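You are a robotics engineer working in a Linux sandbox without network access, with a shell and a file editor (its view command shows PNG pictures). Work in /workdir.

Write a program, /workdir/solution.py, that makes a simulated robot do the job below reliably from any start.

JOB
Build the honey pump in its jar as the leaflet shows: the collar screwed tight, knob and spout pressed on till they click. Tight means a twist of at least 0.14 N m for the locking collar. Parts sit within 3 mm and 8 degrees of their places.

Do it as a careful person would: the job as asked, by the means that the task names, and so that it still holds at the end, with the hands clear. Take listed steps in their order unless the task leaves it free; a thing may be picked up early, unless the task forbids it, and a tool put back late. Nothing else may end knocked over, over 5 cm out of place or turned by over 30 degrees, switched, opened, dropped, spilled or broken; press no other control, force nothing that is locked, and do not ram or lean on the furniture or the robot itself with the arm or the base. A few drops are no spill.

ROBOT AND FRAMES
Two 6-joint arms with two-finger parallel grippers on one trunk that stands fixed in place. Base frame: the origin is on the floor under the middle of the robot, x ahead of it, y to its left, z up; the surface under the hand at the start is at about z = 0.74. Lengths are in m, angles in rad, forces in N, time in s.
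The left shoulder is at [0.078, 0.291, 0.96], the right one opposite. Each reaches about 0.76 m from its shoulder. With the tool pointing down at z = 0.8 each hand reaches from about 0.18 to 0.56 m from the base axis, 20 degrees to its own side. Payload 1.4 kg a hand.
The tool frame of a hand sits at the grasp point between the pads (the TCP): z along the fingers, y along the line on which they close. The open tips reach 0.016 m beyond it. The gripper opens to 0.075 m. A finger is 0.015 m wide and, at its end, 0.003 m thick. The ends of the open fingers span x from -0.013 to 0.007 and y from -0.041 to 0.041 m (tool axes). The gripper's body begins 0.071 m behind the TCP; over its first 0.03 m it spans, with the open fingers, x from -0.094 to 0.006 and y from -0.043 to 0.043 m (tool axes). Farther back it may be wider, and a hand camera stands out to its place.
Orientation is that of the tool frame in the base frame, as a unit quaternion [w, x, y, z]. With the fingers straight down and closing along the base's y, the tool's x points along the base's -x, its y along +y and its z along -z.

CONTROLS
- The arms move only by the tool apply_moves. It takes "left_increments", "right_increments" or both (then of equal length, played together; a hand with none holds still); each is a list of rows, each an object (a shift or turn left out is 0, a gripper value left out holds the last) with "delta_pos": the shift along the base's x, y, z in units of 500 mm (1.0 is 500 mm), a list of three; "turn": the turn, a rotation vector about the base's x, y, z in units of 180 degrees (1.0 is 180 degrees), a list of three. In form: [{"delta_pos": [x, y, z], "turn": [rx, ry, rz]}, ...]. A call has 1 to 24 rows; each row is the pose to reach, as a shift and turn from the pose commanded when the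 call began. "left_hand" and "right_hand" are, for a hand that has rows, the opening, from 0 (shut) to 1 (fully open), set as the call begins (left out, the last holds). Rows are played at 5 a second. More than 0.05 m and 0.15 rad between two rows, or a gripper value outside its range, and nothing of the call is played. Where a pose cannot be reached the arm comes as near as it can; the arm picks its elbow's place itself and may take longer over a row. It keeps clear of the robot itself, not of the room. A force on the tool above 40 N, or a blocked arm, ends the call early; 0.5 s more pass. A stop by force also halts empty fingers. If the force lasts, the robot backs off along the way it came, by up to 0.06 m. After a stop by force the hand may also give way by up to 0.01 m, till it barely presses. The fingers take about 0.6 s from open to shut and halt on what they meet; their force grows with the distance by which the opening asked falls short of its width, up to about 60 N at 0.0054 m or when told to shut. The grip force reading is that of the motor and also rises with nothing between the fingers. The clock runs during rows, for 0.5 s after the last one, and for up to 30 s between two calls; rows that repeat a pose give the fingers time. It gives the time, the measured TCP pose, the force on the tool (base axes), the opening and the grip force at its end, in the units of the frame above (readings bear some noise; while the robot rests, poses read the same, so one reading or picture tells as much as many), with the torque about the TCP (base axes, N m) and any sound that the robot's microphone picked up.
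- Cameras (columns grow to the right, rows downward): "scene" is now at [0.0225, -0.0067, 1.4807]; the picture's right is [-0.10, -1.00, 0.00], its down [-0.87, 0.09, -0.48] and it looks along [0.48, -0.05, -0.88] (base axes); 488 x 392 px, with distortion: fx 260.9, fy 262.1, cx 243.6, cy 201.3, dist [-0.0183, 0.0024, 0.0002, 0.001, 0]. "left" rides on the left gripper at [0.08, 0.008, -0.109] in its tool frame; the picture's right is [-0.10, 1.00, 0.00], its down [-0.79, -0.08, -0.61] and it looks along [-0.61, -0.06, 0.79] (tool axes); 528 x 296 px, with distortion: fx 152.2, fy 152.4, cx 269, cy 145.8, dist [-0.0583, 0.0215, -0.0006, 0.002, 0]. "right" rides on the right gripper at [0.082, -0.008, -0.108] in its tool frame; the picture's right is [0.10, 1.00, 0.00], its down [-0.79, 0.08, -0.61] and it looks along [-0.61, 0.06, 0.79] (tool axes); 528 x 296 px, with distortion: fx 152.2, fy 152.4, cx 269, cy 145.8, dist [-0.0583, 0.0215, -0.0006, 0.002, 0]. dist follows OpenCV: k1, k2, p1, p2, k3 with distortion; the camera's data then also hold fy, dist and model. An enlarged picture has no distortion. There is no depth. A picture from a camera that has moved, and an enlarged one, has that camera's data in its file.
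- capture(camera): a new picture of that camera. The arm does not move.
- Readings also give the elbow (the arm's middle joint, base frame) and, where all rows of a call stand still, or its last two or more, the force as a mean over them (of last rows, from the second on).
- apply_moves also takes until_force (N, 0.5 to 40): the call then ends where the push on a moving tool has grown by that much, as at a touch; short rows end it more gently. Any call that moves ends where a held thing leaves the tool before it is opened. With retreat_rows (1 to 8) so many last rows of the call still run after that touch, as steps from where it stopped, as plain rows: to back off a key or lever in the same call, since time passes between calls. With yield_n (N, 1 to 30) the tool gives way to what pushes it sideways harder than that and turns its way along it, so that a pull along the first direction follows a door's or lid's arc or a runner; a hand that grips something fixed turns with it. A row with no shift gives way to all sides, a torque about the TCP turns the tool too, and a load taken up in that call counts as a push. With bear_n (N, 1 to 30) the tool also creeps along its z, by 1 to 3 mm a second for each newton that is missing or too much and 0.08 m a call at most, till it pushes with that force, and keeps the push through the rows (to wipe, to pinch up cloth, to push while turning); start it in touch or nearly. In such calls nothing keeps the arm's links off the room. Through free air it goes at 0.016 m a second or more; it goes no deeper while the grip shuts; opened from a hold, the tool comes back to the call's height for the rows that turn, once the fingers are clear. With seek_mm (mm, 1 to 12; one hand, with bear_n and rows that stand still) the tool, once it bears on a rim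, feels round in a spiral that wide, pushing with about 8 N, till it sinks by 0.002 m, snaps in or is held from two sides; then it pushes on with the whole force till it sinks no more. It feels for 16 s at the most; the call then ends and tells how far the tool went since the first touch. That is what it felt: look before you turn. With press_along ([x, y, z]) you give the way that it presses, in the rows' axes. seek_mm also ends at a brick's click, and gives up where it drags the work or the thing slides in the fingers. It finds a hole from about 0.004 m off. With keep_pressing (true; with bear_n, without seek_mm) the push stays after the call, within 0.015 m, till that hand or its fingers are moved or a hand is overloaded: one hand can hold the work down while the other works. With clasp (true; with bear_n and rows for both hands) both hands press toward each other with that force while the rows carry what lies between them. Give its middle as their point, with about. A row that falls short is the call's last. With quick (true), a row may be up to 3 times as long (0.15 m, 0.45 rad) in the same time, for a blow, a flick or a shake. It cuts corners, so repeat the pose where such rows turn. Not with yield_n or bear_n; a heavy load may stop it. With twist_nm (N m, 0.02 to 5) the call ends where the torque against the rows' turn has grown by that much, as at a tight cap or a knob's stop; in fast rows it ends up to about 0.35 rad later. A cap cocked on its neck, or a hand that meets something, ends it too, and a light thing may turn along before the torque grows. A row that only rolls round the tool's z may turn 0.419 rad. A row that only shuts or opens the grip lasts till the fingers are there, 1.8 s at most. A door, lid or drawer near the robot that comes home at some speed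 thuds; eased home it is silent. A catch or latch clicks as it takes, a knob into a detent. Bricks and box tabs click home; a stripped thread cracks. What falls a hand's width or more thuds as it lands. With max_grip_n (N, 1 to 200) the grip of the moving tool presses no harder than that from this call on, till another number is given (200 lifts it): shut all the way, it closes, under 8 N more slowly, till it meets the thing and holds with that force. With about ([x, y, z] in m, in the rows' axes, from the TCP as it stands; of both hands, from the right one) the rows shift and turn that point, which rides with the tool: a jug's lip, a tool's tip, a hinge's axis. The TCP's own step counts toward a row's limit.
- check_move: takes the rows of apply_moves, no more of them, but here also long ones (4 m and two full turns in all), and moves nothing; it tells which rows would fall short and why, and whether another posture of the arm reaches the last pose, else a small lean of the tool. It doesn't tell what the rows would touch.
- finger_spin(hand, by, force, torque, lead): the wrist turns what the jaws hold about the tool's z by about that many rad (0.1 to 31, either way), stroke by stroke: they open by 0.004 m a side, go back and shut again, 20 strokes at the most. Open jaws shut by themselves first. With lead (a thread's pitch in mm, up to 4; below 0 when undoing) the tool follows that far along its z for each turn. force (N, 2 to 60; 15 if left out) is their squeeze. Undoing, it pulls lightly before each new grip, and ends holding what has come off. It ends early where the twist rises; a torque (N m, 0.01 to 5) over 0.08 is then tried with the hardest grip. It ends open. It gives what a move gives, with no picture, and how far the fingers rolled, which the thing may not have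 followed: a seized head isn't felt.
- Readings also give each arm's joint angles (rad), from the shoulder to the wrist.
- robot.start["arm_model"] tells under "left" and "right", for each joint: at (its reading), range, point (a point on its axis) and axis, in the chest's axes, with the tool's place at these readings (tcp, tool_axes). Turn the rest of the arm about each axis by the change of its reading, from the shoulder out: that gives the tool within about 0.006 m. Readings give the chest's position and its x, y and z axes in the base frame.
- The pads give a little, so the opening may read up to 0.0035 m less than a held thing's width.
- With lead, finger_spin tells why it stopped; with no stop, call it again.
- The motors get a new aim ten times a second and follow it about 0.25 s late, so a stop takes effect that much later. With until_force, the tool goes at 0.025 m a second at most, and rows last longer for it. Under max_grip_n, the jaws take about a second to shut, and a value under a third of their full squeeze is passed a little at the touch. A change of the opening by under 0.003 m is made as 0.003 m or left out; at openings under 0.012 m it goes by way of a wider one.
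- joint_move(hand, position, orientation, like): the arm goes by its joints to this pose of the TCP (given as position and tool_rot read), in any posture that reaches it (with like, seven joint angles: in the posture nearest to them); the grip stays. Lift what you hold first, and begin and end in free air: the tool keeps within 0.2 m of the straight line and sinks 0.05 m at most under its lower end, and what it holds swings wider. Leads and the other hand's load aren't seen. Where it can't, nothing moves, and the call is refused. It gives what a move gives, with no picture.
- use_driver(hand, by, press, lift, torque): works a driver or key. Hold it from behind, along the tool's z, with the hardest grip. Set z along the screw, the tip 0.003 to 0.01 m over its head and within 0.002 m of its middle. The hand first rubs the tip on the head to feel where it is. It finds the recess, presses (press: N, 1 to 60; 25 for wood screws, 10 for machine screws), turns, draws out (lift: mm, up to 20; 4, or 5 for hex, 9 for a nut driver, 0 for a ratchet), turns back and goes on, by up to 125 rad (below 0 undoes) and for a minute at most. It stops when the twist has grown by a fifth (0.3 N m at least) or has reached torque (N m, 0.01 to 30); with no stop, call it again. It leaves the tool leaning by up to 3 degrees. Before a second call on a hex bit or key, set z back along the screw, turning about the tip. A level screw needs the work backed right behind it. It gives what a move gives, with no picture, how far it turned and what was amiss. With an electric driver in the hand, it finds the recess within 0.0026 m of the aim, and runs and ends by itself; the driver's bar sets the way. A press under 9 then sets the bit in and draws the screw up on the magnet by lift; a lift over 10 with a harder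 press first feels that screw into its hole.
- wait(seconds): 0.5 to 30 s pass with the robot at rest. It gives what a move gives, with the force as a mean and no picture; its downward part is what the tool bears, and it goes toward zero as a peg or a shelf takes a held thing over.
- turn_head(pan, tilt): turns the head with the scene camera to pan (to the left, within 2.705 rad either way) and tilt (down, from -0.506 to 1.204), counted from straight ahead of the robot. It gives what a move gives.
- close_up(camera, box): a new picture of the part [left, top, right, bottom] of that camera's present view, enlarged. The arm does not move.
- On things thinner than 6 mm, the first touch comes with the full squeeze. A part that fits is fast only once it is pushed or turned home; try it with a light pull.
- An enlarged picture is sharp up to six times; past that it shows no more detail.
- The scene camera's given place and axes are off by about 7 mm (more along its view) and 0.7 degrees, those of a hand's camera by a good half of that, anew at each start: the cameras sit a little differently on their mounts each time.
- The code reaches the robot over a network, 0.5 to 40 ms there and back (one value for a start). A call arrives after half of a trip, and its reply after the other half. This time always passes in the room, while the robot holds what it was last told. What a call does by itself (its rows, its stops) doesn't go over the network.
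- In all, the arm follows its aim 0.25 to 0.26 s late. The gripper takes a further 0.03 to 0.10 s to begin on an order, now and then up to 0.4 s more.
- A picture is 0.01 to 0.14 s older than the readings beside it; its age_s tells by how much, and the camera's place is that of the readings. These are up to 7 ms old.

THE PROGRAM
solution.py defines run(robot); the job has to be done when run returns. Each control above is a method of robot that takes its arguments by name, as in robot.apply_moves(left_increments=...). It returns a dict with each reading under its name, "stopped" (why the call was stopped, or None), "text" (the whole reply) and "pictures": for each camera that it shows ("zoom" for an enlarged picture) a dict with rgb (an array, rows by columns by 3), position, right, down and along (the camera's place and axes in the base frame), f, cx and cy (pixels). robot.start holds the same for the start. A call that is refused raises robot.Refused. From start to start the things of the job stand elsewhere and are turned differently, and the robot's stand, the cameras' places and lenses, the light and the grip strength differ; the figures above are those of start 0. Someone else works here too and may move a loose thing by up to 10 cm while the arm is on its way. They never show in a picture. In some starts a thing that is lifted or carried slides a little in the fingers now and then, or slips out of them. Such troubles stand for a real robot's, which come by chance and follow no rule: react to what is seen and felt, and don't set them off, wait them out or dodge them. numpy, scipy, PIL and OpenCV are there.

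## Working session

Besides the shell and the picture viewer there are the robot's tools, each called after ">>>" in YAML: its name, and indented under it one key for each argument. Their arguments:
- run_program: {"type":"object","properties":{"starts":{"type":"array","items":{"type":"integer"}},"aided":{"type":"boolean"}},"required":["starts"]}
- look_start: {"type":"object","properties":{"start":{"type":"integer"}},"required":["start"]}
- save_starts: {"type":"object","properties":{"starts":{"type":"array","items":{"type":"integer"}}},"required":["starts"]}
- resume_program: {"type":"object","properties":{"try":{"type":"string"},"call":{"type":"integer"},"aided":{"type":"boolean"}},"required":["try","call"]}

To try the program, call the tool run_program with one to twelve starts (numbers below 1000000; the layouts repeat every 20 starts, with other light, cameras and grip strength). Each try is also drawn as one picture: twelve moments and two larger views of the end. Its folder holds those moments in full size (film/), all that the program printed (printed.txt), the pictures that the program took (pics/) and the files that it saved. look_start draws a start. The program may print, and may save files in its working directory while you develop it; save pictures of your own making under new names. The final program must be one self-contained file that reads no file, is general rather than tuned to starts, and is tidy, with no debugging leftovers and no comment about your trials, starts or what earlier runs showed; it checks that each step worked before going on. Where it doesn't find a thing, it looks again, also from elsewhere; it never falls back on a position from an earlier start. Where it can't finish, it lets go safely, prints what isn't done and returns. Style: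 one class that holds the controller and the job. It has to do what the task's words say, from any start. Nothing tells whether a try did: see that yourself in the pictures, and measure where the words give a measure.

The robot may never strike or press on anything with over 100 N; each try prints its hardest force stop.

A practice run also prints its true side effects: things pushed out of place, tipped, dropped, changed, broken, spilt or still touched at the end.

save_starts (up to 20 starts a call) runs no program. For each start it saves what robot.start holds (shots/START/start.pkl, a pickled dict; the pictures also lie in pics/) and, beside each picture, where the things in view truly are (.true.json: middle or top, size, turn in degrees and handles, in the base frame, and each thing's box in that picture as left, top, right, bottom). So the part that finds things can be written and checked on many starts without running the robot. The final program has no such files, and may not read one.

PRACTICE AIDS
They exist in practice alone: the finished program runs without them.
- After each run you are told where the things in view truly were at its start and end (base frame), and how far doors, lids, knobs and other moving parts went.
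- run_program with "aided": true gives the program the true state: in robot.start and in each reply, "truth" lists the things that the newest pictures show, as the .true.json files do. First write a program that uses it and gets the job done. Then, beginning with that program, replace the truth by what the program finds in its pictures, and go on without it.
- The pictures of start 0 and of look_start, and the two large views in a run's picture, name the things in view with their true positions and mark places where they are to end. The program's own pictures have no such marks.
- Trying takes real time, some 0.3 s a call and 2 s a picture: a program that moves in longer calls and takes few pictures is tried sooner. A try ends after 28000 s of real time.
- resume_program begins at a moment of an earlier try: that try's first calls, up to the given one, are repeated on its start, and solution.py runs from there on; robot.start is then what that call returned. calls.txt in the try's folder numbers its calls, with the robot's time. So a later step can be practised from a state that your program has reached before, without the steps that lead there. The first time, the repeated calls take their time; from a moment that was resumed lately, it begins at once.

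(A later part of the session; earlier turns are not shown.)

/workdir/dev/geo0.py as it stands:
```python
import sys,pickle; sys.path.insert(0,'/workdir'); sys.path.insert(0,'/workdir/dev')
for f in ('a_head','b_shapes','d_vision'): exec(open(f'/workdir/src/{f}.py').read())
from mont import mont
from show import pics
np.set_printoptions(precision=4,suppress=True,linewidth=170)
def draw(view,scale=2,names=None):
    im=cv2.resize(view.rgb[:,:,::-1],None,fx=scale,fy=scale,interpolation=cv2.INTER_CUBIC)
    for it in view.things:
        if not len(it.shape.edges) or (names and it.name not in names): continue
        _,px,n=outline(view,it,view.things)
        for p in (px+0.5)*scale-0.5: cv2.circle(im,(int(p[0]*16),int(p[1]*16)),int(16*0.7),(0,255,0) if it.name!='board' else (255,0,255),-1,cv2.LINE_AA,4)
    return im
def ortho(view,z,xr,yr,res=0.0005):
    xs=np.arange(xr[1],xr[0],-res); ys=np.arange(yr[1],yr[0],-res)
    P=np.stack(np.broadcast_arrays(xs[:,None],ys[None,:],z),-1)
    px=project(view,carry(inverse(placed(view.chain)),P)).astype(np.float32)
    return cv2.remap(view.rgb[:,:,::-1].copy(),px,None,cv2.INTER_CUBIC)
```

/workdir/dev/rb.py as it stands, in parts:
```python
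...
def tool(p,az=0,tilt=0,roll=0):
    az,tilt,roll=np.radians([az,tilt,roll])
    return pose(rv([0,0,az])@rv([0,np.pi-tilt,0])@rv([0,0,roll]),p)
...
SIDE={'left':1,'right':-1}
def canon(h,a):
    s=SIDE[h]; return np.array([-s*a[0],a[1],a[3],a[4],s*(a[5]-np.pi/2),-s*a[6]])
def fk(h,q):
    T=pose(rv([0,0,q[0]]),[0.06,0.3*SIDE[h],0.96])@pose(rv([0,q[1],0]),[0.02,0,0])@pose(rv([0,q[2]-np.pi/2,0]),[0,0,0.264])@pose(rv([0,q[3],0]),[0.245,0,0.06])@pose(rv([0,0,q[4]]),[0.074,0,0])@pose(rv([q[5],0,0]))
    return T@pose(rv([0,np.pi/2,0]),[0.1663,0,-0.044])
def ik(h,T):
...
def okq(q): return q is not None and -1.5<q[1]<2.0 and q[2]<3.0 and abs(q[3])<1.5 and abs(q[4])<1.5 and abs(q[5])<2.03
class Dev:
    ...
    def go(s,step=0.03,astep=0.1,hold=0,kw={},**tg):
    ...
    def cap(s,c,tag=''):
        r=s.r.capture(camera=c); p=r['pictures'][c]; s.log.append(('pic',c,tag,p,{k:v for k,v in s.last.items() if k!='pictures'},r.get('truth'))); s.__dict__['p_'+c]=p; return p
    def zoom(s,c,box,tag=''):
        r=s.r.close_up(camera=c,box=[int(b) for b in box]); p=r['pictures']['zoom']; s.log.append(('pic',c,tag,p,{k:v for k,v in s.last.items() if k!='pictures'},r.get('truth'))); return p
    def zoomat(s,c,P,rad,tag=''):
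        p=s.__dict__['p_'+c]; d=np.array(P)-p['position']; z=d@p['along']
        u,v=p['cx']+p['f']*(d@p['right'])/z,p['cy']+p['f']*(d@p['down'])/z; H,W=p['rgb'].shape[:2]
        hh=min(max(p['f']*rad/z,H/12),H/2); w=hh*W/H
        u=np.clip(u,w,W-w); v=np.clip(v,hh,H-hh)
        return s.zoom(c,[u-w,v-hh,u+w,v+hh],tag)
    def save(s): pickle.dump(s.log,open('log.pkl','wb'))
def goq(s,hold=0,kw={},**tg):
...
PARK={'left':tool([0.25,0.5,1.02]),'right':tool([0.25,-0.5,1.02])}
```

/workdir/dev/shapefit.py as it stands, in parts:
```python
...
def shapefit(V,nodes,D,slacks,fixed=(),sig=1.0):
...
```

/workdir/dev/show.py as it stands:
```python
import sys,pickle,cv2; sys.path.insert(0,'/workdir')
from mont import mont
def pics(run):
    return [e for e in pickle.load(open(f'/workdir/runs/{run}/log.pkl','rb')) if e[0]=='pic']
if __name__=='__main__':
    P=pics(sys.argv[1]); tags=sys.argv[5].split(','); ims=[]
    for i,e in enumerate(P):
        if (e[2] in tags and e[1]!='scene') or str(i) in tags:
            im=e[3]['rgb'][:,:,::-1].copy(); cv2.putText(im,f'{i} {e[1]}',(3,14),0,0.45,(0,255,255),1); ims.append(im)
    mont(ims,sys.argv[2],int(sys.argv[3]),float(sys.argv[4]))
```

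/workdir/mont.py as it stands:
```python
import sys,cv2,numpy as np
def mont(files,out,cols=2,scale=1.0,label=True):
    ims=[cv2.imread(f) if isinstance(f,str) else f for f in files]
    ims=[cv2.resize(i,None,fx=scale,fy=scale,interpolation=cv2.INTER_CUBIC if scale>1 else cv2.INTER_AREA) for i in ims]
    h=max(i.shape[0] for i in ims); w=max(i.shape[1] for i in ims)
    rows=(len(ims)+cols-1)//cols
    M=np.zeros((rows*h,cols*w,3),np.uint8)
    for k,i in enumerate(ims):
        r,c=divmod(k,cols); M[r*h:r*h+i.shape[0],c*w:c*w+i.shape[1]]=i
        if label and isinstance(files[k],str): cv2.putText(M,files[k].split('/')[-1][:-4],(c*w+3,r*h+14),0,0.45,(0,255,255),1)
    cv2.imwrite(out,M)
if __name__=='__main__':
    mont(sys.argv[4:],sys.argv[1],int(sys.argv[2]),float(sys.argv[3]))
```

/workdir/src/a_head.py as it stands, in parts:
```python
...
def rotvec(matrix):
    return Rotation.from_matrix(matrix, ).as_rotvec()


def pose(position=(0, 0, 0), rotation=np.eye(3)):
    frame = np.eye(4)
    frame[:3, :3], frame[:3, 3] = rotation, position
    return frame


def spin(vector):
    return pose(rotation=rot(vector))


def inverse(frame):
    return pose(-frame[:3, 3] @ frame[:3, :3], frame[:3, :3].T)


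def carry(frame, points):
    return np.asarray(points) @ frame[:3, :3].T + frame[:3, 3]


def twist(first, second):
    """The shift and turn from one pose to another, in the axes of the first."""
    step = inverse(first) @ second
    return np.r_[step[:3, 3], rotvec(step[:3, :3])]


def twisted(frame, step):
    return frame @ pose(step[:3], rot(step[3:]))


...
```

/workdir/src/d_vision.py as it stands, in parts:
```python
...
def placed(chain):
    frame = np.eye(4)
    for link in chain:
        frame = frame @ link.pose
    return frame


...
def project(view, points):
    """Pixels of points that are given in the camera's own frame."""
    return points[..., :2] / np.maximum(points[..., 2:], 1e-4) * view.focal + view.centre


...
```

View /tmp/a.png

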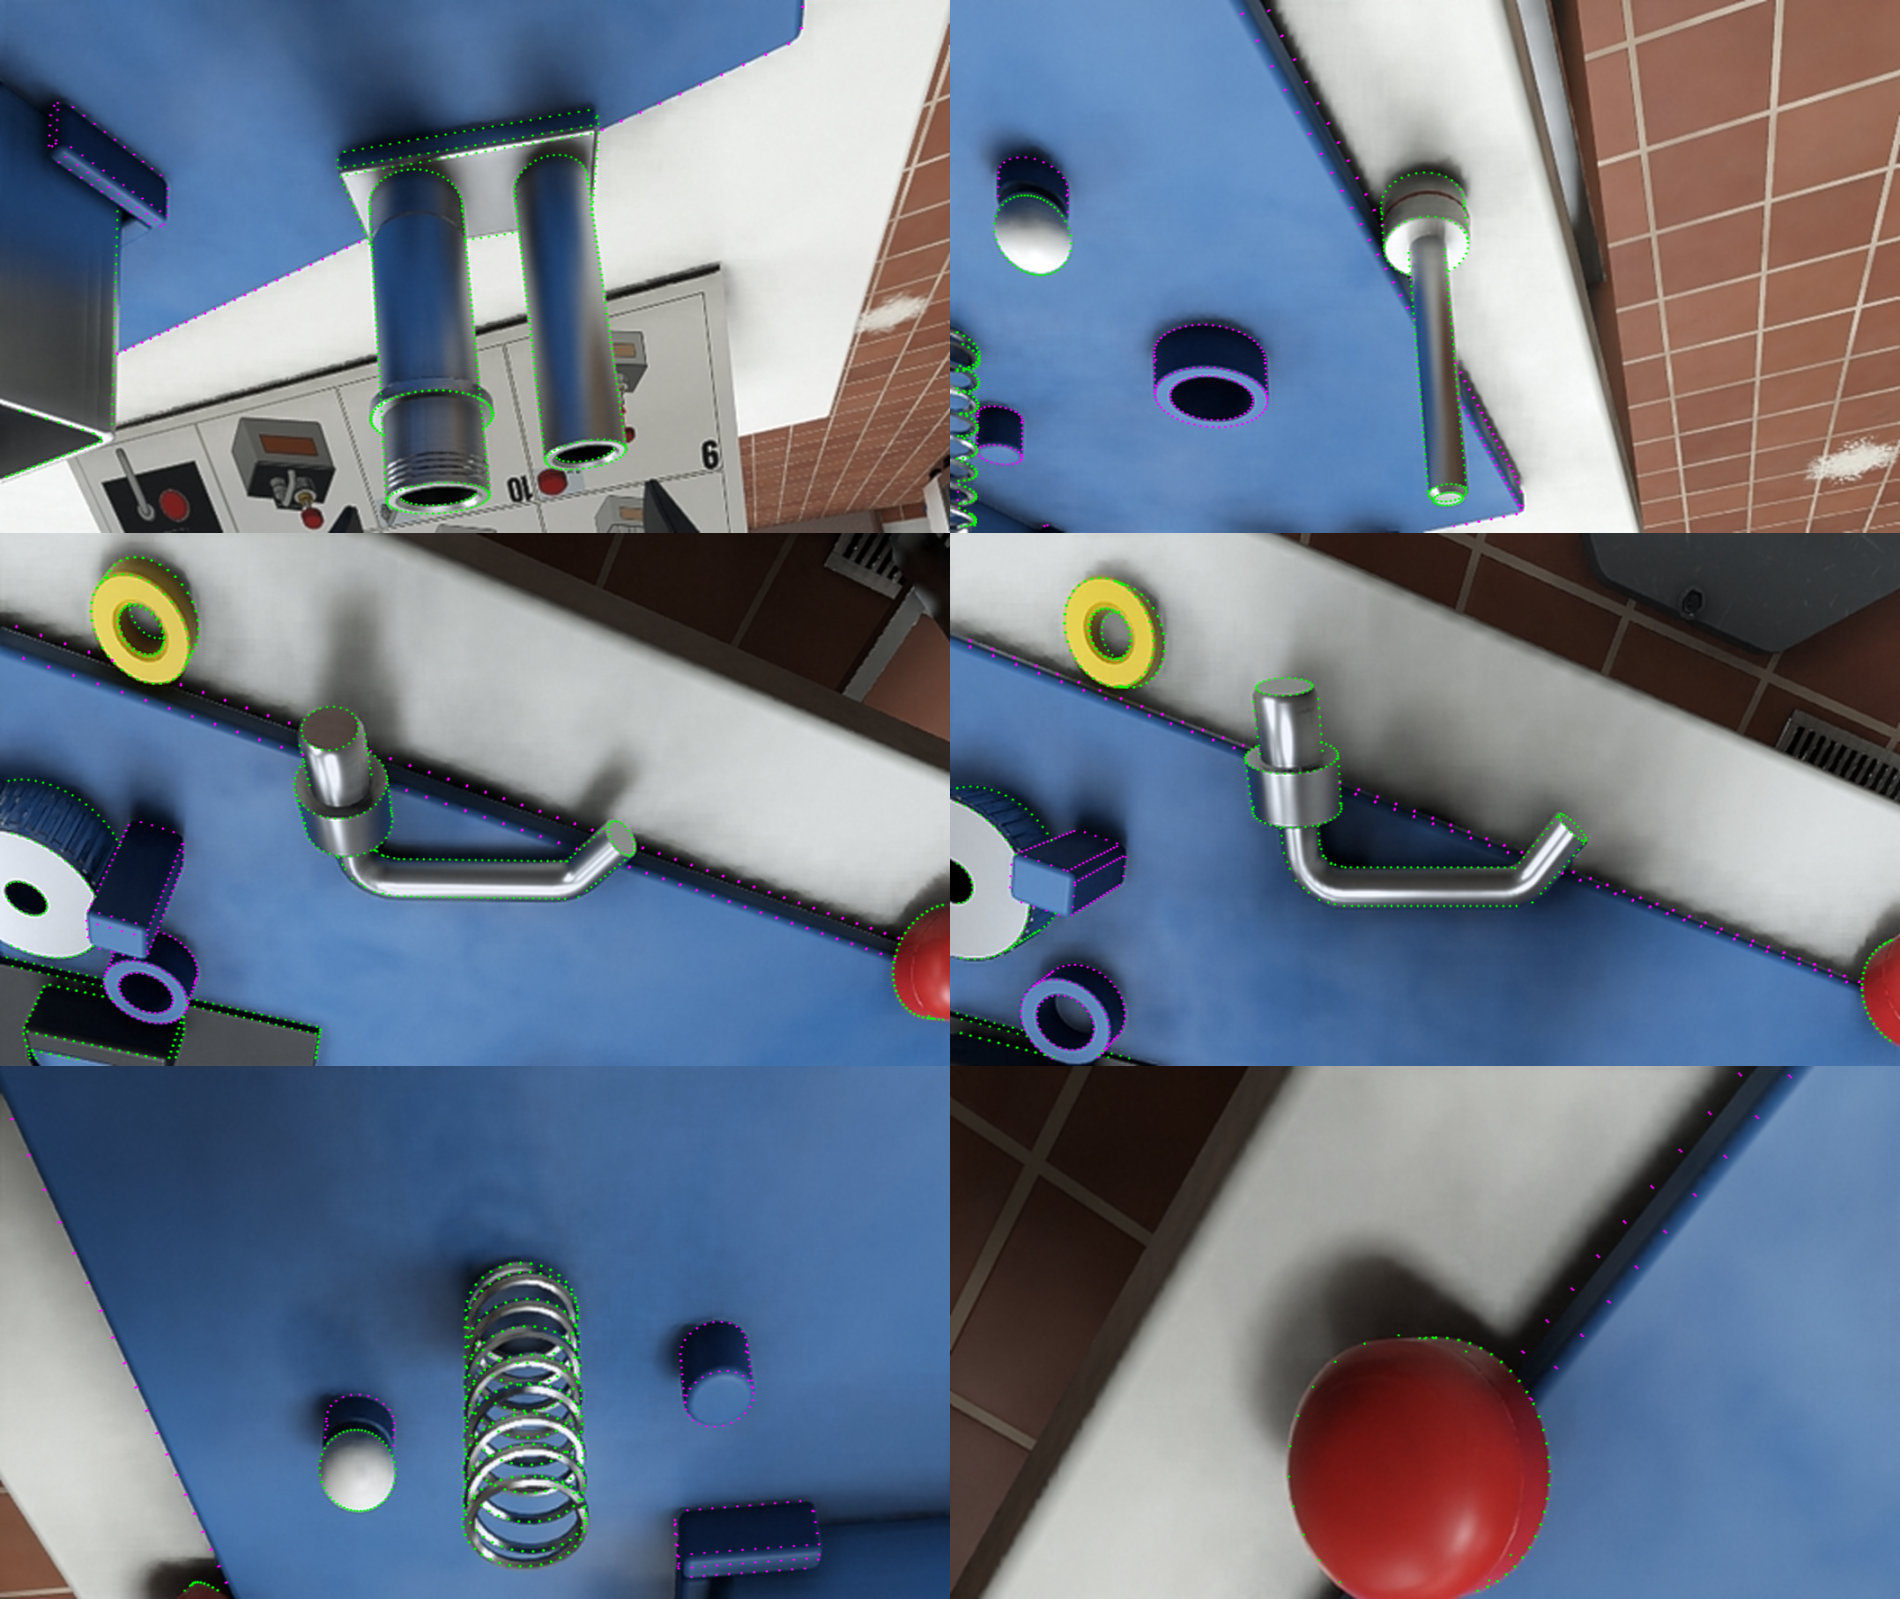

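```bash
cd /workdir; cat > dev/t5.py <<'E'
exec(open('/workdir/dev/geo0.py').read()); exec(open('/workdir/dev/models0.py').read())
V,shots,N,S,D=pickle.load(open('/tmp/t3.pkl','rb'))
def crop(i,P,half=35,scale=6,names=None):
    v=V[i]; u=project(v,carry(inverse(placed(v.chain)),P)).astype(int); u=np.clip(u,half,v.size-half)
    return draw(v,scale,names)[(u[1]-half)*scale:(u[1]+half)*scale,(u[0]-half)*scale:(u[0]+half)*scale]
J=lambda *p: carry(N['jar'].pose,np.array(p)*MM)
B=lambda *p: carry(N['body'].pose,np.array(p)*MM)
for k in N: print(k,N[k].pose[:3,3],rotvec(N[k].pose[:3,:3])/DEG)
mont([crop(57,J(-46,73,90)),crop(57,J(46,-73,90)),crop(59,J(-46,-73,90)),crop(63,J(-46,-73,90)),crop(15,B(0,20,112)),crop(15,B(0,-26,104)),crop(19,B(0,20,95)),crop(29,carry(N['plunger'].pose,[0,0,.008]))],'/tmp/a.png',4,1)
E
python3 dev/t5.py
```

```text
board [ 0.565 -0.085  0.754] [0. 0. 0.]
jar [ 0.5644 -0.0852  0.7541] [0.1328 0.2562 0.0237]
body [0.6701 0.0833 0.7548] [ -0.4267  -0.0899 161.1744]
plunger [0.4962 0.1977 0.7408] [-0.009  -0.1325  0.0001]
lid [ 0.5472 -0.3128  0.7544] [   0.2389    0.0676 -177.1578]
collar [ 0.4494 -0.3318  0.754 ] [-0.1339 -0.1658  0.0009]
ring [ 0.3805 -0.3056  0.7396] [ 0.2269 -0.1036  0.0001]
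spring [0.4771 0.0531 0.7541] [  0.3283  -0.2455 -32.2926]
knob [ 0.3918 -0.0402  0.7521] [ -0.0004 -40.6079   0.4217]
spout [ 0.3904 -0.2502  0.7692] [-89.9005  64.517  -49.1404]
```

View /tmp/a.png

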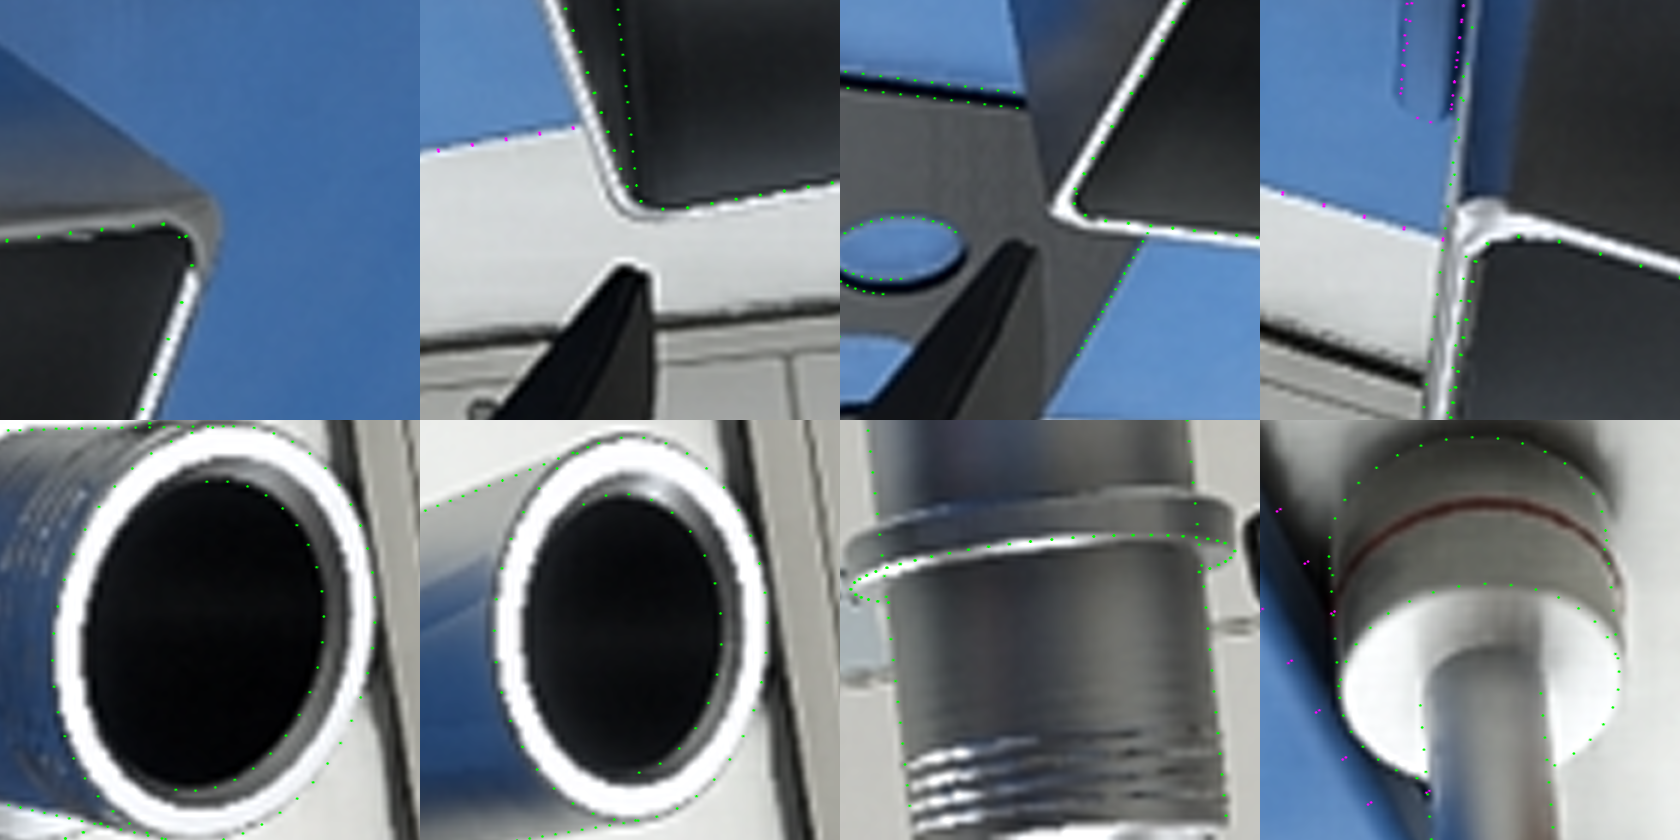

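```bash
cd /workdir; cat > dev/t6.py <<'E'
exec(open('/workdir/dev/geo0.py').read())
import rb
from scipy.optimize import least_squares
V,shots,N,S,D=pickle.load(open('/tmp/t3.pkl','rb'))
def frames(h,q):
    L=[pose([0.06,0.3*rb.SIDE[h],0.96],rot([0,0,q[0]])),pose([0.02,0,0],rot([0,q[1],0])),pose([0,0,0.264],rot([0,q[2]-np.pi/2,0])),pose([0.245,0,0.06],rot([0,q[3],0])),pose([0.074,0,0],rot([0,0,q[4]])),pose([0,0,0],rot([q[5],0,0]))]
    out=[];T=np.eye(4)
    for l in L: T=T@l; out.append(T)
    return out
AX=[Z,Y,Y,Y,Z,X]
MASS=[(1,[0,0,.13],1.4),(2,[.13,0,.05],1.0),(3,[.06,0,.02],.45),(4,[.03,0,0],.4),(5,[.075,0,0.0],.6)]
def tau(h,q):
    F=frames(h,q); t=np.zeros(6)
    for k,c,m in MASS:
        p=carry(F[k],c)
        for j in range(k+1): t[j]+=(F[j][:3,:3]@AX[j])@np.cross(p-F[j][:3,3],[0,0,-9.81*m])
    return t
if __name__=='__main__':
  for h in('left','right'):
    ss=[s for s in shots if s.hand==h]; prev=None
    for s in ss:
        s.q=rb.ik(h,s.T); qt=rb.ik(h,s.H.pose)
        print(h,s.q.round(2),'tau',tau(h,s.q)[1:].round(2),'dq',((qt-s.q)/DEG).round(2) if qt is not None else None,np.sign(s.q-prev).astype(int) if prev is not None else ''); prev=s.q
    Tq=np.array([tau(h,s.q) for s in ss])
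    def res(x):
        r=[]
        for s,t in zip(ss,Tq):
            d=twist(twisted(rb.fk(h,s.q+x[:6]+x[6:12]*t+x[12:18]*np.tanh(t/.05)),x[18:24]),s.H.pose); r+=list(d[:3]/.001)+list(d[3:]/.005)
        return np.r_[r,x[:6]/.03,x[6:12]/.01,x[12:18]/.01,x[18:21]/.004,x[21:24]/.007]
    o=least_squares(res,np.zeros(24)); x=o.x
    print((x[:18].reshape(3,6)/DEG).round(2),x[18:21]*1000,x[21:]/DEG); r=o.fun[:-24].reshape(-1,6); print(r.std(0)*[1,1,1,.286,.286,.286])
E
python3 dev/t6.py
```

```text
left [-0.6   0.91  0.84  0.93  0.29  1.33] tau [12.11  5.68  0.76 -0.14  0.  ] dq [ 0.72  0.41 -0.92  2.39 -0.13  1.29] 
left [-0.35  0.91  0.98  0.48  0.01  0.01] tau [12.53  6.09  1.14 -0.    0.  ] dq [-0.29  0.41 -0.25  2.07  0.61  0.58] [ 1  1  1 -1 -1 -1]
left [-0.35  0.19  2.3  -0.46  0.01  0.  ] tau [ 6.93  5.4   1.43 -0.   -0.  ] dq [-0.11  0.68  0.36  1.12  0.27  0.67] [-1 -1  1 -1  1 -1]
left [-0.53  0.69  1.2   1.21  0.19  1.26] tau [10.29  5.09  0.15 -0.1   0.  ] dq [ 0.95  0.7  -1.94  2.75  0.36  1.22] [-1  1 -1  1  1  1]
left [-0.24  0.56  1.41  0.84  0.01  0.02] tau [ 9.83  5.49  0.58 -0.    0.  ] dq [-0.32  0.53 -1.21  2.86  0.67  0.38] [ 1 -1  1 -1 -1 -1]
left [-0.1   0.55  1.45  0.93 -0.47  1.12] tau [ 9.54  5.29  0.4   0.25 -0.  ] dq [ 0.61  1.01 -1.93  3.35  0.19  1.11] [ 1 -1  1  1 -1  1]
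left [-0.37  0.55  1.45  0.95  0.47 -1.13] tau [ 9.51  5.26  0.37 -0.25 -0.  ] dq [-0.67  1.89 -2.91  3.71  0.94 -0.4 ] [-1 -1  1  1  1 -1]
left [-0.24 -0.    2.31  0.07  0.01 -0.01] tau [ 5.55  5.58  1.14 -0.   -0.  ] dq [-0.26 -0.    0.14  1.99  0.58  0.43] [ 1 -1  1 -1 -1  1]
left [-0.81  0.87  0.86  1.36  0.18  1.28] tau [11.29  5.08  0.17 -0.1  -0.  ] dq [ 0.83  0.63 -1.23  2.53  0.78  1.08] [-1  1 -1  1  1  1]
left [-0.54  0.73  1.15  0.94  0.01  0.  ] tau [10.93  5.52  0.57 -0.01 -0.  ] dq [-0.25  0.31 -0.41  2.36  1.04  0.54] [ 1 -1  1 -1 -1 -1]
left [-0.4   0.7   1.2   1.04 -0.48  1.13] tau [10.54  5.33  0.39  0.25  0.  ] dq [ 0.69  1.41 -2.43  3.91  0.55  1.4 ] [ 1 -1  1  1 -1  1]
left [-0.67  0.69  1.2   1.06  0.48 -1.13] tau [10.51  5.31  0.37 -0.25 -0.  ] dq [-0.35  1.86 -2.66  3.53  1.   -0.03] [-1 -1  1  1  1 -1]
left [-0.54  0.14  2.16  0.08  0.01 -0.  ] tau [ 6.7   5.59  1.14 -0.   -0.  ] dq [ 0.06  0.3  -0.15  2.41  0.46  0.87] [ 1 -1  1 -1 -1  1]
left [-1.09  0.78  1.02  1.3   0.18  1.27] tau [10.81  5.1   0.16 -0.1   0.  ] dq [ 0.71 -0.12  0.83  1.32  1.26  1.02] [-1  1 -1  1  1  1]
left [-0.81  0.59  1.35  0.87  0.01  0.01] tau [10.04  5.5   0.58 -0.   -0.  ] dq [-0.26 -0.26  0.96  1.56  1.46  0.67] [ 1 -1  1 -1 -1 -1]
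left [-0.64  0.58  1.36  0.99 -0.48  1.17] tau [9.81 5.32 0.4  0.25 0.  ] dq [0.85 0.18 0.   2.25 0.74 1.4 ] [ 1 -1  1  1 -1  1]
left [-0.98  0.6   1.34  1.01  0.48 -1.16] tau [ 9.87  5.31  0.38 -0.25 -0.  ] dq [-0.34  1.25 -1.05  2.56  1.51  0.21] [-1  1 -1  1  1 -1]
left [-0.82 -0.01  2.33  0.05  0.01 -0.01] tau [ 5.49  5.54  1.14 -0.    0.  ] dq [ 0.15 -0.15  1.17  1.29  0.69  1.22] [ 1 -1  1 -1 -1  1]
left [-0.92  0.81  1.03  0.81  0.29  1.31] tau [11.65  5.73  0.79 -0.14 -0.  ] dq [ 1.    0.03  0.19  1.88 -0.14  1.58] [-1  1 -1  1  1  1]
left [-0.66  0.78  1.22  0.37  0.01  0.01] tau [11.75  6.02  1.13 -0.   -0.  ] dq [-0.21  0.08  0.86  1.52  0.85  0.96] [ 1 -1  1 -1 -1 -1]
[[ 0.2   1.33 -1.01  1.95  0.57  0.76]
 [-0.   -0.03 -0.08  0.51 -0.02 -0.  ]
 [-0.    0.15 -0.11  0.23 -0.24 -0.  ]] [ 4.6048 -1.8023 -2.2853] [ 0.009  -0.0488  0.0554]
[2.0098 1.8844 1.4877 0.322  0.3534 0.2385]
right [0.15 0.79 1.03 1.19 0.18 1.85] tau [10.99  5.23  0.29 -0.1  -0.  ] dq [ 0.29  0.17 -1.04  1.05 -1.35  2.3 ] 
right [0.27 1.08 0.44 1.26 0.14 0.4 ] tau [12.47  5.31  0.63 -0.07 -0.  ] dq [ 0.32 -2.59  4.76 -2.15 -1.31  2.49] [ 1  1 -1  1 -1 -1]
right [ 0.5   0.64  1.26  0.93 -0.44  1.55] tau [10.35  5.48  0.54  0.23  0.  ] dq [ 0.36  0.04 -0.08  0.44 -1.15  2.4 ] [ 1 -1  1 -1 -1  1]
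right [ 0.31  0.63  1.27  0.92  0.44 -1.56] tau [10.31  5.49  0.55 -0.23  0.  ] dq [ 0.1  -0.52  0.72  0.16 -1.02  2.05] [-1 -1  1 -1  1 -1]
right [ 0.4   0.45  1.75  0.17  0.01 -0.  ] tau [ 9.29  5.78  1.14 -0.01 -0.  ] dq [ 0.25 -0.47  1.14 -0.51 -1.05  2.18] [ 1 -1  1 -1 -1  1]
right [-0.3   0.87  0.86  1.36  0.18  1.28] tau [11.31  5.08  0.16 -0.1  -0.  ] dq [ 0.37  0.76 -1.73  1.24 -0.63  2.15] [-1  1 -1  1  1  1]
right [-0.03  0.68  1.21  0.92  0.01  0.01] tau [10.66  5.53  0.59 -0.01 -0.  ] dq [-0.03 -1.13  1.96 -0.97 -0.47  2.25] [ 1 -1  1 -1 -1 -1]
right [ 0.13  0.68  1.22  1.03 -0.47  1.15] tau [10.47  5.34  0.4   0.25  0.  ] dq [ 0.3  -0.09  0.05  0.3  -0.8   2.42] [ 1 -1  1  1 -1  1]
right [-0.17  0.68  1.22  1.04  0.47 -1.14] tau [10.43  5.32  0.38 -0.25  0.  ] dq [ 0.01 -0.75  1.12 -0.18 -0.65  1.97] [-1 -1  1  1  1 -1]
right [-0.03  0.09  2.21  0.07  0.02 -0.01] tau [ 6.31  5.57  1.14 -0.01 -0.  ] dq [ 0.11 -0.5   0.82 -0.3  -0.75  2.33] [ 1 -1  1 -1 -1  1]
right [-0.34  0.72  1.11  1.34  0.14  0.77] tau [10.36  4.99  0.04 -0.08 -0.  ] dq [ 0.24 -0.63  1.02 -0.8  -0.49  2.06] [-1  1 -1  1  1  1]
right [-0.08  0.3   1.78  0.74  0.01  0.01] tau [ 7.8   5.41  0.59 -0.01 -0.  ] dq [ 0.09 -0.72  0.95 -0.23 -0.62  2.36] [ 1 -1  1 -1 -1 -1]
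right [ 0.11  0.3   1.77  0.87 -0.48  1.19] tau [ 7.62  5.19  0.38  0.25 -0.  ] dq [ 0.38 -0.24  0.14  0.14 -0.89  2.4 ] [ 1  1 -1  1 -1  1]
right [-0.27  0.31  1.78  0.87  0.48 -1.19] tau [ 7.63  5.18  0.37 -0.26  0.  ] dq [-0.04 -0.84  1.02 -0.21 -0.7   2.09] [-1  1  1  1  1 -1]
right [-0.09 -0.31  2.56  0.11  0.02 -0.01] tau [ 3.21  5.7   1.15 -0.01 -0.  ] dq [ 0.07 -0.58  0.81 -0.32 -0.6   2.3 ] [ 1 -1  1 -1 -1  1]
right [-0.02  0.64  1.27  1.3   0.01  0.  ] tau [ 9.77  4.91 -0.03 -0.01  0.  ] dq [ 0.12 -1.29  1.69 -1.13 -0.76  2.22] [ 1  1 -1  1 -1  1]
right [-0.02 -0.02  2.12  0.71  0.01 -0.  ] tau [ 5.21  5.39  0.6  -0.   -0.  ] dq [ 0.07 -1.12  1.22 -0.41 -0.72  2.26] [ 1 -1  1 -1 -1 -1]
right [ 0.29  0.05  2.07  0.89 -0.5   1.32] tau [5.46 5.03 0.27 0.27 0.  ] dq [ 0.3  -0.45  0.37 -0.03 -0.79  2.36] [ 1  1 -1  1 -1  1]
right [-0.32  0.06  2.07  0.89  0.5  -1.32] tau [ 5.48  5.02  0.27 -0.27  0.  ] dq [ 0.07 -1.18  1.26 -0.46 -0.92  2.32] [-1  1  1 -1  1 -1]
right [ 0.26  0.76  1.07  1.39  0.01 -0.01] tau [10.49  4.92 -0.03 -0.    0.  ] dq [ 0.26 -1.36  1.77 -1.04 -0.91  2.41] [ 1  1 -1  1 -1  1]
right [ 0.27  0.13  1.98  0.7   0.   -0.  ] tau [ 6.45  5.36  0.59 -0.   -0.  ] dq [ 0.25 -1.13  1.3  -0.39 -0.99  2.32] [ 1 -1  1 -1 -1  1]
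right [ 0.51  0.13  1.97  0.88 -0.49  1.24] tau [6.17 5.12 0.33 0.26 0.  ] dq [ 0.51 -0.3   0.32  0.11 -1.13  2.61] [ 1 -1 -1  1 -1  1]
right [ 0.03  0.13  1.97  0.88  0.49 -1.24] tau [ 6.17  5.11  0.32 -0.26  0.  ] dq [-0.11 -1.    0.97  0.03 -0.97  1.89] [-1  1 -1  1  1 -1]
right [0.42 0.87 0.88 1.42 0.16 0.78] tau [11.16  4.97  0.05 -0.09  0.  ] dq [ 0.4  -1.18  1.69 -0.96 -1.31  2.53] [ 1  1 -1  1 -1  1]
right [0.67 0.38 1.66 0.77 0.02 0.01] tau [ 8.44  5.45  0.59 -0.01  0.  ] dq [ 0.43 -1.2   1.94 -0.9  -1.36  2.45] [ 1 -1  1 -1 -1 -1]
right [ 0.87  0.38  1.66  0.91 -0.48  1.2 ] tau [8.27 5.23 0.38 0.25 0.  ] dq [ 0.71 -0.28  0.53  0.2  -1.45  2.75] [ 1  1 -1  1 -1  1]
right [ 0.48  0.39  1.66  0.91  0.48 -1.2 ] tau [ 8.28  5.21  0.36 -0.26  0.  ] dq [ 0.12 -0.99  1.39 -0.39 -1.18  2.12] [-1  1  1  1  1 -1]
[[ 0.08 -0.86 -0.74 -0.06 -0.87  2.05]
 [ 0.    0.04  0.23  0.2   0.11 -0.  ]
 [-0.   -0.1  -0.08  0.26  0.08  0.  ]] [1.7192 1.2401 1.1879] [-0.0307 -0.1572  0.1019]
[0.6451 0.5977 0.5259 0.1894 0.2015 0.1185]
```

```bash
cd /workdir; cat > dev/t7.py <<'E'
__name__='x'
exec(open('/workdir/dev/t6.py').read())
def chainT(h,q,E):
    L=[pose([0.06,0.3*rb.SIDE[h],0.96]),pose([0.02,0,0]),pose([0,0,0.264],rot([0,-np.pi/2,0])),pose([0.245,0,0.06]),pose([0.074,0,0]),pose()]
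    T=np.eye(4)
    for j in range(6): T=twisted(T@L[j],E[j])@spin(AX[j]*q[j])
    return twisted(T@pose([0.1663,0,-0.044],rot([0,np.pi/2,0])),E[6])
for h in('left','right'):
    ss=[s for s in shots if s.hand==h]
    for s in ss: s.q=rb.ik(h,s.T)
    Q=np.array([s.q for s in ss]); Tq=np.array([tau(h,s.q) for s in ss]); dirs=np.tanh(np.diff(Q,axis=0,prepend=Q[:1])/.03)
    for name,(sb,sl,sc,sg,sd) in dict(base=(1,0,0,0,0),base_c=(1,0,1,0,0),base_cg=(1,0,1,1,0),base_cgd=(1,0,1,1,1),all=(1,1,1,1,1)).items():
        sig=np.zeros((7,6)); sig[0]=np.array([.005]*3+[.01]*3)*sb; sig[1:6]=np.array([.002]*3+[.005]*3)*sl; sig[6]=[.004]*3+[.007]*3
        def res(x):
            r=[]
            for s,t,dd in zip(ss,Tq,dirs):
                d=twist(chainT(h,s.q+.03*x[:6]+.01*sc*x[6:12]*t+.01*sg*x[12:18]*np.tanh(t/.05)+.01*sd*x[18:24]*dd,x[24:].reshape(7,6)*sig),s.H.pose); r+=list(d[:3]/.0005)+list(d[3:]/.002)
            return np.r_[r,x]
        o=least_squares(res,np.zeros(66),max_nfev=6); x=o.x; r=o.fun[:-66].reshape(-1,6)
        print(h,name,(r.std(0)*[.5,.5,.5,.1146,.1146,.1146]).round(2))
        if name in('base_cgd',):
            print((x[:24].reshape(4,6)*[[.03],[.01],[.01],[.01]]/DEG).round(2)); print((x[24:].reshape(7,6)*sig*[1e3,1e3,1e3,57.3,57.3,57.3]).round(2)[[0,6]])
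E
python3 dev/t7.py
```

```text
left base [0.8  0.76 0.4  0.18 0.19 0.18]
left base_c [0.6  0.7  0.36 0.15 0.17 0.16]
left base_cg [0.6  0.71 0.36 0.15 0.17 0.16]
left base_cgd [0.53 0.49 0.35 0.14 0.15 0.06]
[[-0.37  1.33  0.29  1.43  0.04 -0.03]
 [-0.    0.01 -0.04  0.38  0.18  0.  ]
 [-0.    0.15  0.03  0.19  0.13  0.  ]
 [-0.15 -0.02  0.07  0.01 -0.05 -0.06]]
[[ 8.25  2.66  1.74  0.08 -1.4  -0.04]
 [ 4.6  -1.46 -3.39 -0.29 -0.3   0.01]]
left all [0.45 0.38 0.34 0.12 0.14 0.04]
right base [0.64 0.55 0.64 0.19 0.23 0.11]
right base_c [0.49 0.54 0.49 0.13 0.13 0.1 ]
right base_cg [0.46 0.52 0.49 0.13 0.11 0.1 ]
right base_cgd [0.35 0.42 0.48 0.13 0.11 0.04]
[[ 0.24  0.03  0.22 -0.04 -0.83  2.2 ]
 [-0.    0.04 -0.02  0.4   0.86 -0.  ]
 [-0.    0.    0.02  0.19  0.08  0.  ]
 [-0.1  -0.03  0.07  0.04 -0.04 -0.07]]
[[-0.5  -1.51 -0.5   0.11 -0.89  0.03]
 [ 1.65  1.44  1.02  0.05 -0.19  0.11]]
right all [0.32 0.4  0.42 0.12 0.11 0.04]
```

```bash
cd /workdir
cat > solution.py <<'E'
import sys,os; sys.path.insert(0,'/workdir/dev')
from rb import *
def run(robot):
    d=Dev(robot); t=time.time()
    d.goq(**PARK)
    d.cap('scene','full')
    J=np.array([0.565,-0.085,0.799])
    for dy in(-0.19,0,0.19): d.zoomat('scene',J+[-0.03,dy,-0.03],0.14,'board')
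    for h,p,az in(('left',[0.60,0.11,0.90],-20),('right',[0.60,-0.22,0.86],10)):
        d.goq(**{h:tool(p,az,35)},hold=1)
        for w in(1,0.66,0.33,0.13,0.0):
            d.goq(**{h:d.cmd[h]},hold=3,kw={h+'_hand':w})
            d.cap(h,'full'); d.zoom(h,[269-80,75,269+80,165],'fingers')
        d.goq(**{h:PARK[h]},kw={h+'_hand':1})
    for T in(tool([0.5,0.05,0.93],-25,70,90),tool([0.5,0.05,0.93],-25,70,-90),tool([0.5,0.05,0.95],-25,70,0),tool([0.47,0.05,0.95],-70,60,0)):
        assert okq(ik('left',T))
        d.goq(left=T,hold=1)
        d.cap('left','full'); d.cap('scene','full'); d.zoomat('scene',T[:3,3]-0.03*T[:3,2],0.06,'grip'); d.zoomat('scene',T[:3,3]-0.12*T[:3,2],0.16,'grip')
    d.goq(right=tool([0.46,-0.13,0.95],60,70,0),hold=1); d.cap('right','full'); d.zoomat('right',T[:3,3]-0.03*T[:3,2],0.08,'grip')
    d.goq(right=PARK['right'])
    # stiffness: closed tips on the board
    T=tool([0.58,0.10,0.90],-20,30); d.goq(left=T,kw=dict(left_hand=0))
    T=tool([0.60,0.10,0.80],-20,30); d.go(left=T,hold=2)
    for k in range(26):
        T=T.copy(); T[2,3]-=0.004 if k<20 else -0.008
        r=d.go(left=T,hold=2); qc=ik('left',T); qm=canon('left',r['left_joint angles'])
        print(k,T[2,3].round(4),r['left_position'],r['left_wrist_force'],r['left_ft_torque'],(qc-qm).round(3))
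        if r['left_wrist_force'][2]>25 or r['left_wrist_force'][2]<-25: break
    d.go(left=tool([0.58,0.10,0.90],-20,30))
    d.save()
E
```

```text
(no output)
```

>>> run_program:
  starts: [1]

```text
start 1: the program ran to its end; ended at 99 s after 95 calls; force stops 0; side effects: none; picture: runs/011_start1/film.png
truly, at the start (base frame, m): pump body middle [0.669, 0.083, 0.81], turned 71.0 degrees; valve ball middle [0.44, 0.12, 0.768], turned -90.0 degrees; valve ball middle [0.44, 0.03, 0.768], turned -90.0 degrees; pump spring middle [0.477, 0.053, 0.781], turned 20.0 degrees; pump plunger middle [0.496, 0.197, 0.782], turned 69.0 degrees; jar lid middle [0.547, -0.312, 0.768], turned 93.0 degrees; portion ring middle [0.381, -0.305, 0.745], turned 59.0 degrees; locking collar middle [0.45, -0.331, 0.767], turned -20.0 degrees; pump knob middle [0.385, -0.04, 0.761], turned -153.0 degrees; pump spout middle [0.392, -0.21, 0.766], turned 19.0 degrees; honey jar middle [0.565, -0.085, 0.799], turned -90.0 degrees; pump board middle [0.535, -0.085, 0.77], turned -90.0 degrees
truly, at the end (base frame, m): pump body middle [0.669, 0.083, 0.81], turned 72.0 degrees; valve ball middle [0.44, 0.12, 0.768], turned -90.0 degrees; valve ball middle [0.44, 0.03, 0.768], turned -90.0 degrees; pump spring middle [0.477, 0.053, 0.781], turned 20.0 degrees; pump plunger middle [0.496, 0.197, 0.782], turned 69.0 degrees; jar lid middle [0.547, -0.312, 0.768], turned 93.0 degrees; portion ring middle [0.381, -0.305, 0.745], turned 59.0 degrees; locking collar middle [0.45, -0.331, 0.767], turned -20.0 degrees; pump knob middle [0.385, -0.04, 0.761], turned -154.0 degrees; pump spout middle [0.392, -0.21, 0.766], turned 19.0 degrees; honey jar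 middle [0.565, -0.085, 0.799], turned -90.0 degrees; pump board middle [0.535, -0.085, 0.77], turned -90.0 degrees; pump leaflet middle [0.852, -0.062, 0.873], turned -97.0 degrees; green staff t-shirt middle [0.55, -0.505, 0.784], its own corners (two of the hem, then the upper outer ends) [[0.454, -0.523, 0.742], [0.565, -0.489, 0.741], [0.456, -0.603, 0.749], [0.474, -0.443, 0.741]], the middle of its top edge [0.656, -0.535, 0.746], 12% lying open
2, 0.7911] [0.0, 0.3, -0.2] [-0.02, -0.03, 0.04] [ 0.005  0.017  0.008 -0.014 -0.     0.002]
5 0.776 [0.6015, 0.0971, 0.7873] [0.5, -0.3, 0.1] [0.02, 0.03, 0.02] [ 0.005  0.018  0.01  -0.016 -0.     0.002]
6 0.772 [0.6017, 0.0972, 0.7831] [-0.6, 0.3, 1.5] [-0.03, -0.04, -0.01] [ 0.005  0.016  0.011 -0.017 -0.     0.002]
7 0.768 [0.6033, 0.0965, 0.783] [-0.4, 0.3, 2.1] [0.0, -0.09, -0.01] [ 0.005  0.02   0.014 -0.015 -0.     0.002]
8 0.764 [0.6068, 0.096, 0.7825] [-0.5, -1.1, 3.2] [-0.05, -0.13, -0.04] [ 0.003  0.026  0.015 -0.008 -0.     0.002]
9 0.76 [0.6092, 0.0953, 0.7822] [-0.8, -0.2, 2.0] [-0.09, -0.15, 0.0] [ 0.003  0.031  0.015  0.    -0.     0.002]
10 0.756 [0.6123, 0.0941, 0.782] [-1.2, 0.6, 3.4] [-0.14, -0.18, -0.02] [ 0.003  0.035  0.017  0.007 -0.     0.002]
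11 0.752 [0.6154, 0.0936, 0.7815] [-0.6, -0.3, 4.2] [-0.14, -0.17, 0.03] [ 0.001  0.039  0.019  0.016 -0.     0.002]
12 0.748 [0.6168, 0.0935, 0.7761] [0.0, -0.1, 5.7] [-0.02, -0.02, -0.02] [ 0.001  0.035  0.021  0.022 -0.     0.002]
13 0.744 [0.6169, 0.0937, 0.7758] [-0.2, 0.4, 5.5] [0.01, 0.05, 0.05] [ 0.001  0.042  0.02   0.015 -0.     0.002]
14 0.74 [0.6167, 0.0936, 0.7756] [-3.0, 0.7, 6.6] [-0.01, 0.01, -0.01] [ 0.001  0.05   0.021  0.006 -0.     0.002]
15 0.736 [0.6167, 0.0936, 0.7753] [-4.8, 1.7, 8.1] [-0.05, 0.02, 0.03] [ 0.001  0.057  0.022 -0.003 -0.     0.002]
16 0.732 [0.6172, 0.094, 0.7743] [-6.7, 1.5, 10.7] [-0.02, 0.05, 0.03] [-0.001  0.065  0.024 -0.012 -0.     0.002]
17 0.728 [0.6169, 0.0936, 0.7746] [-5.1, 1.1, 11.4] [0.0, 0.07, 0.02] [ 0.001  0.071  0.024 -0.018 -0.     0.002]
18 0.724 [0.6168, 0.0936, 0.7741] [-7.5, 1.4, 11.8] [-0.01, 0.06, 0.02] [ 0.001  0.08   0.022 -0.026 -0.     0.002]
19 0.72 [0.617, 0.0933, 0.7738] [-7.7, 2.7, 14.1] [0.01, 0.09, 0.03] [ 0.001  0.086  0.03  -0.042 -0.     0.002]
20 0.728 [0.617, 0.0933, 0.7746] [-4.8, 3.2, 10.1] [0.0, 0.05, 0.01] [ 0.001  0.068  0.032 -0.027 -0.     0.002]
21 0.736 [0.6171, 0.0932, 0.7753] [-4.4, 0.9, 9.7] [-0.05, 0.02, 0.01] [ 0.001  0.053  0.032 -0.012 -0.     0.002]
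22 0.744 [0.6171, 0.0932, 0.7757] [-1.4, 0.4, 7.6] [-0.03, 0.03, 0.0] [ 0.001  0.036  0.032  0.005 -0.     0.002]
23 0.752 [0.6172, 0.0934, 0.7764] [-0.1, -0.9, 5.0] [-0.03, 0.02, 0.0] [ 0.001  0.023  0.029  0.023 -0.     0.002]
24 0.76 [0.6169, 0.0927, 0.777] [2.7, -1.5, 2.1] [0.0, 0.0, 0.02] [ 0.003  0.01   0.025  0.04  -0.     0.002]
25 0.768 [0.6168, 0.0928, 0.7775] [2.6, -1.0, 1.9] [0.01, -0.03, -0.03] [ 0.003 -0.004  0.019  0.058 -0.     0.002]
```

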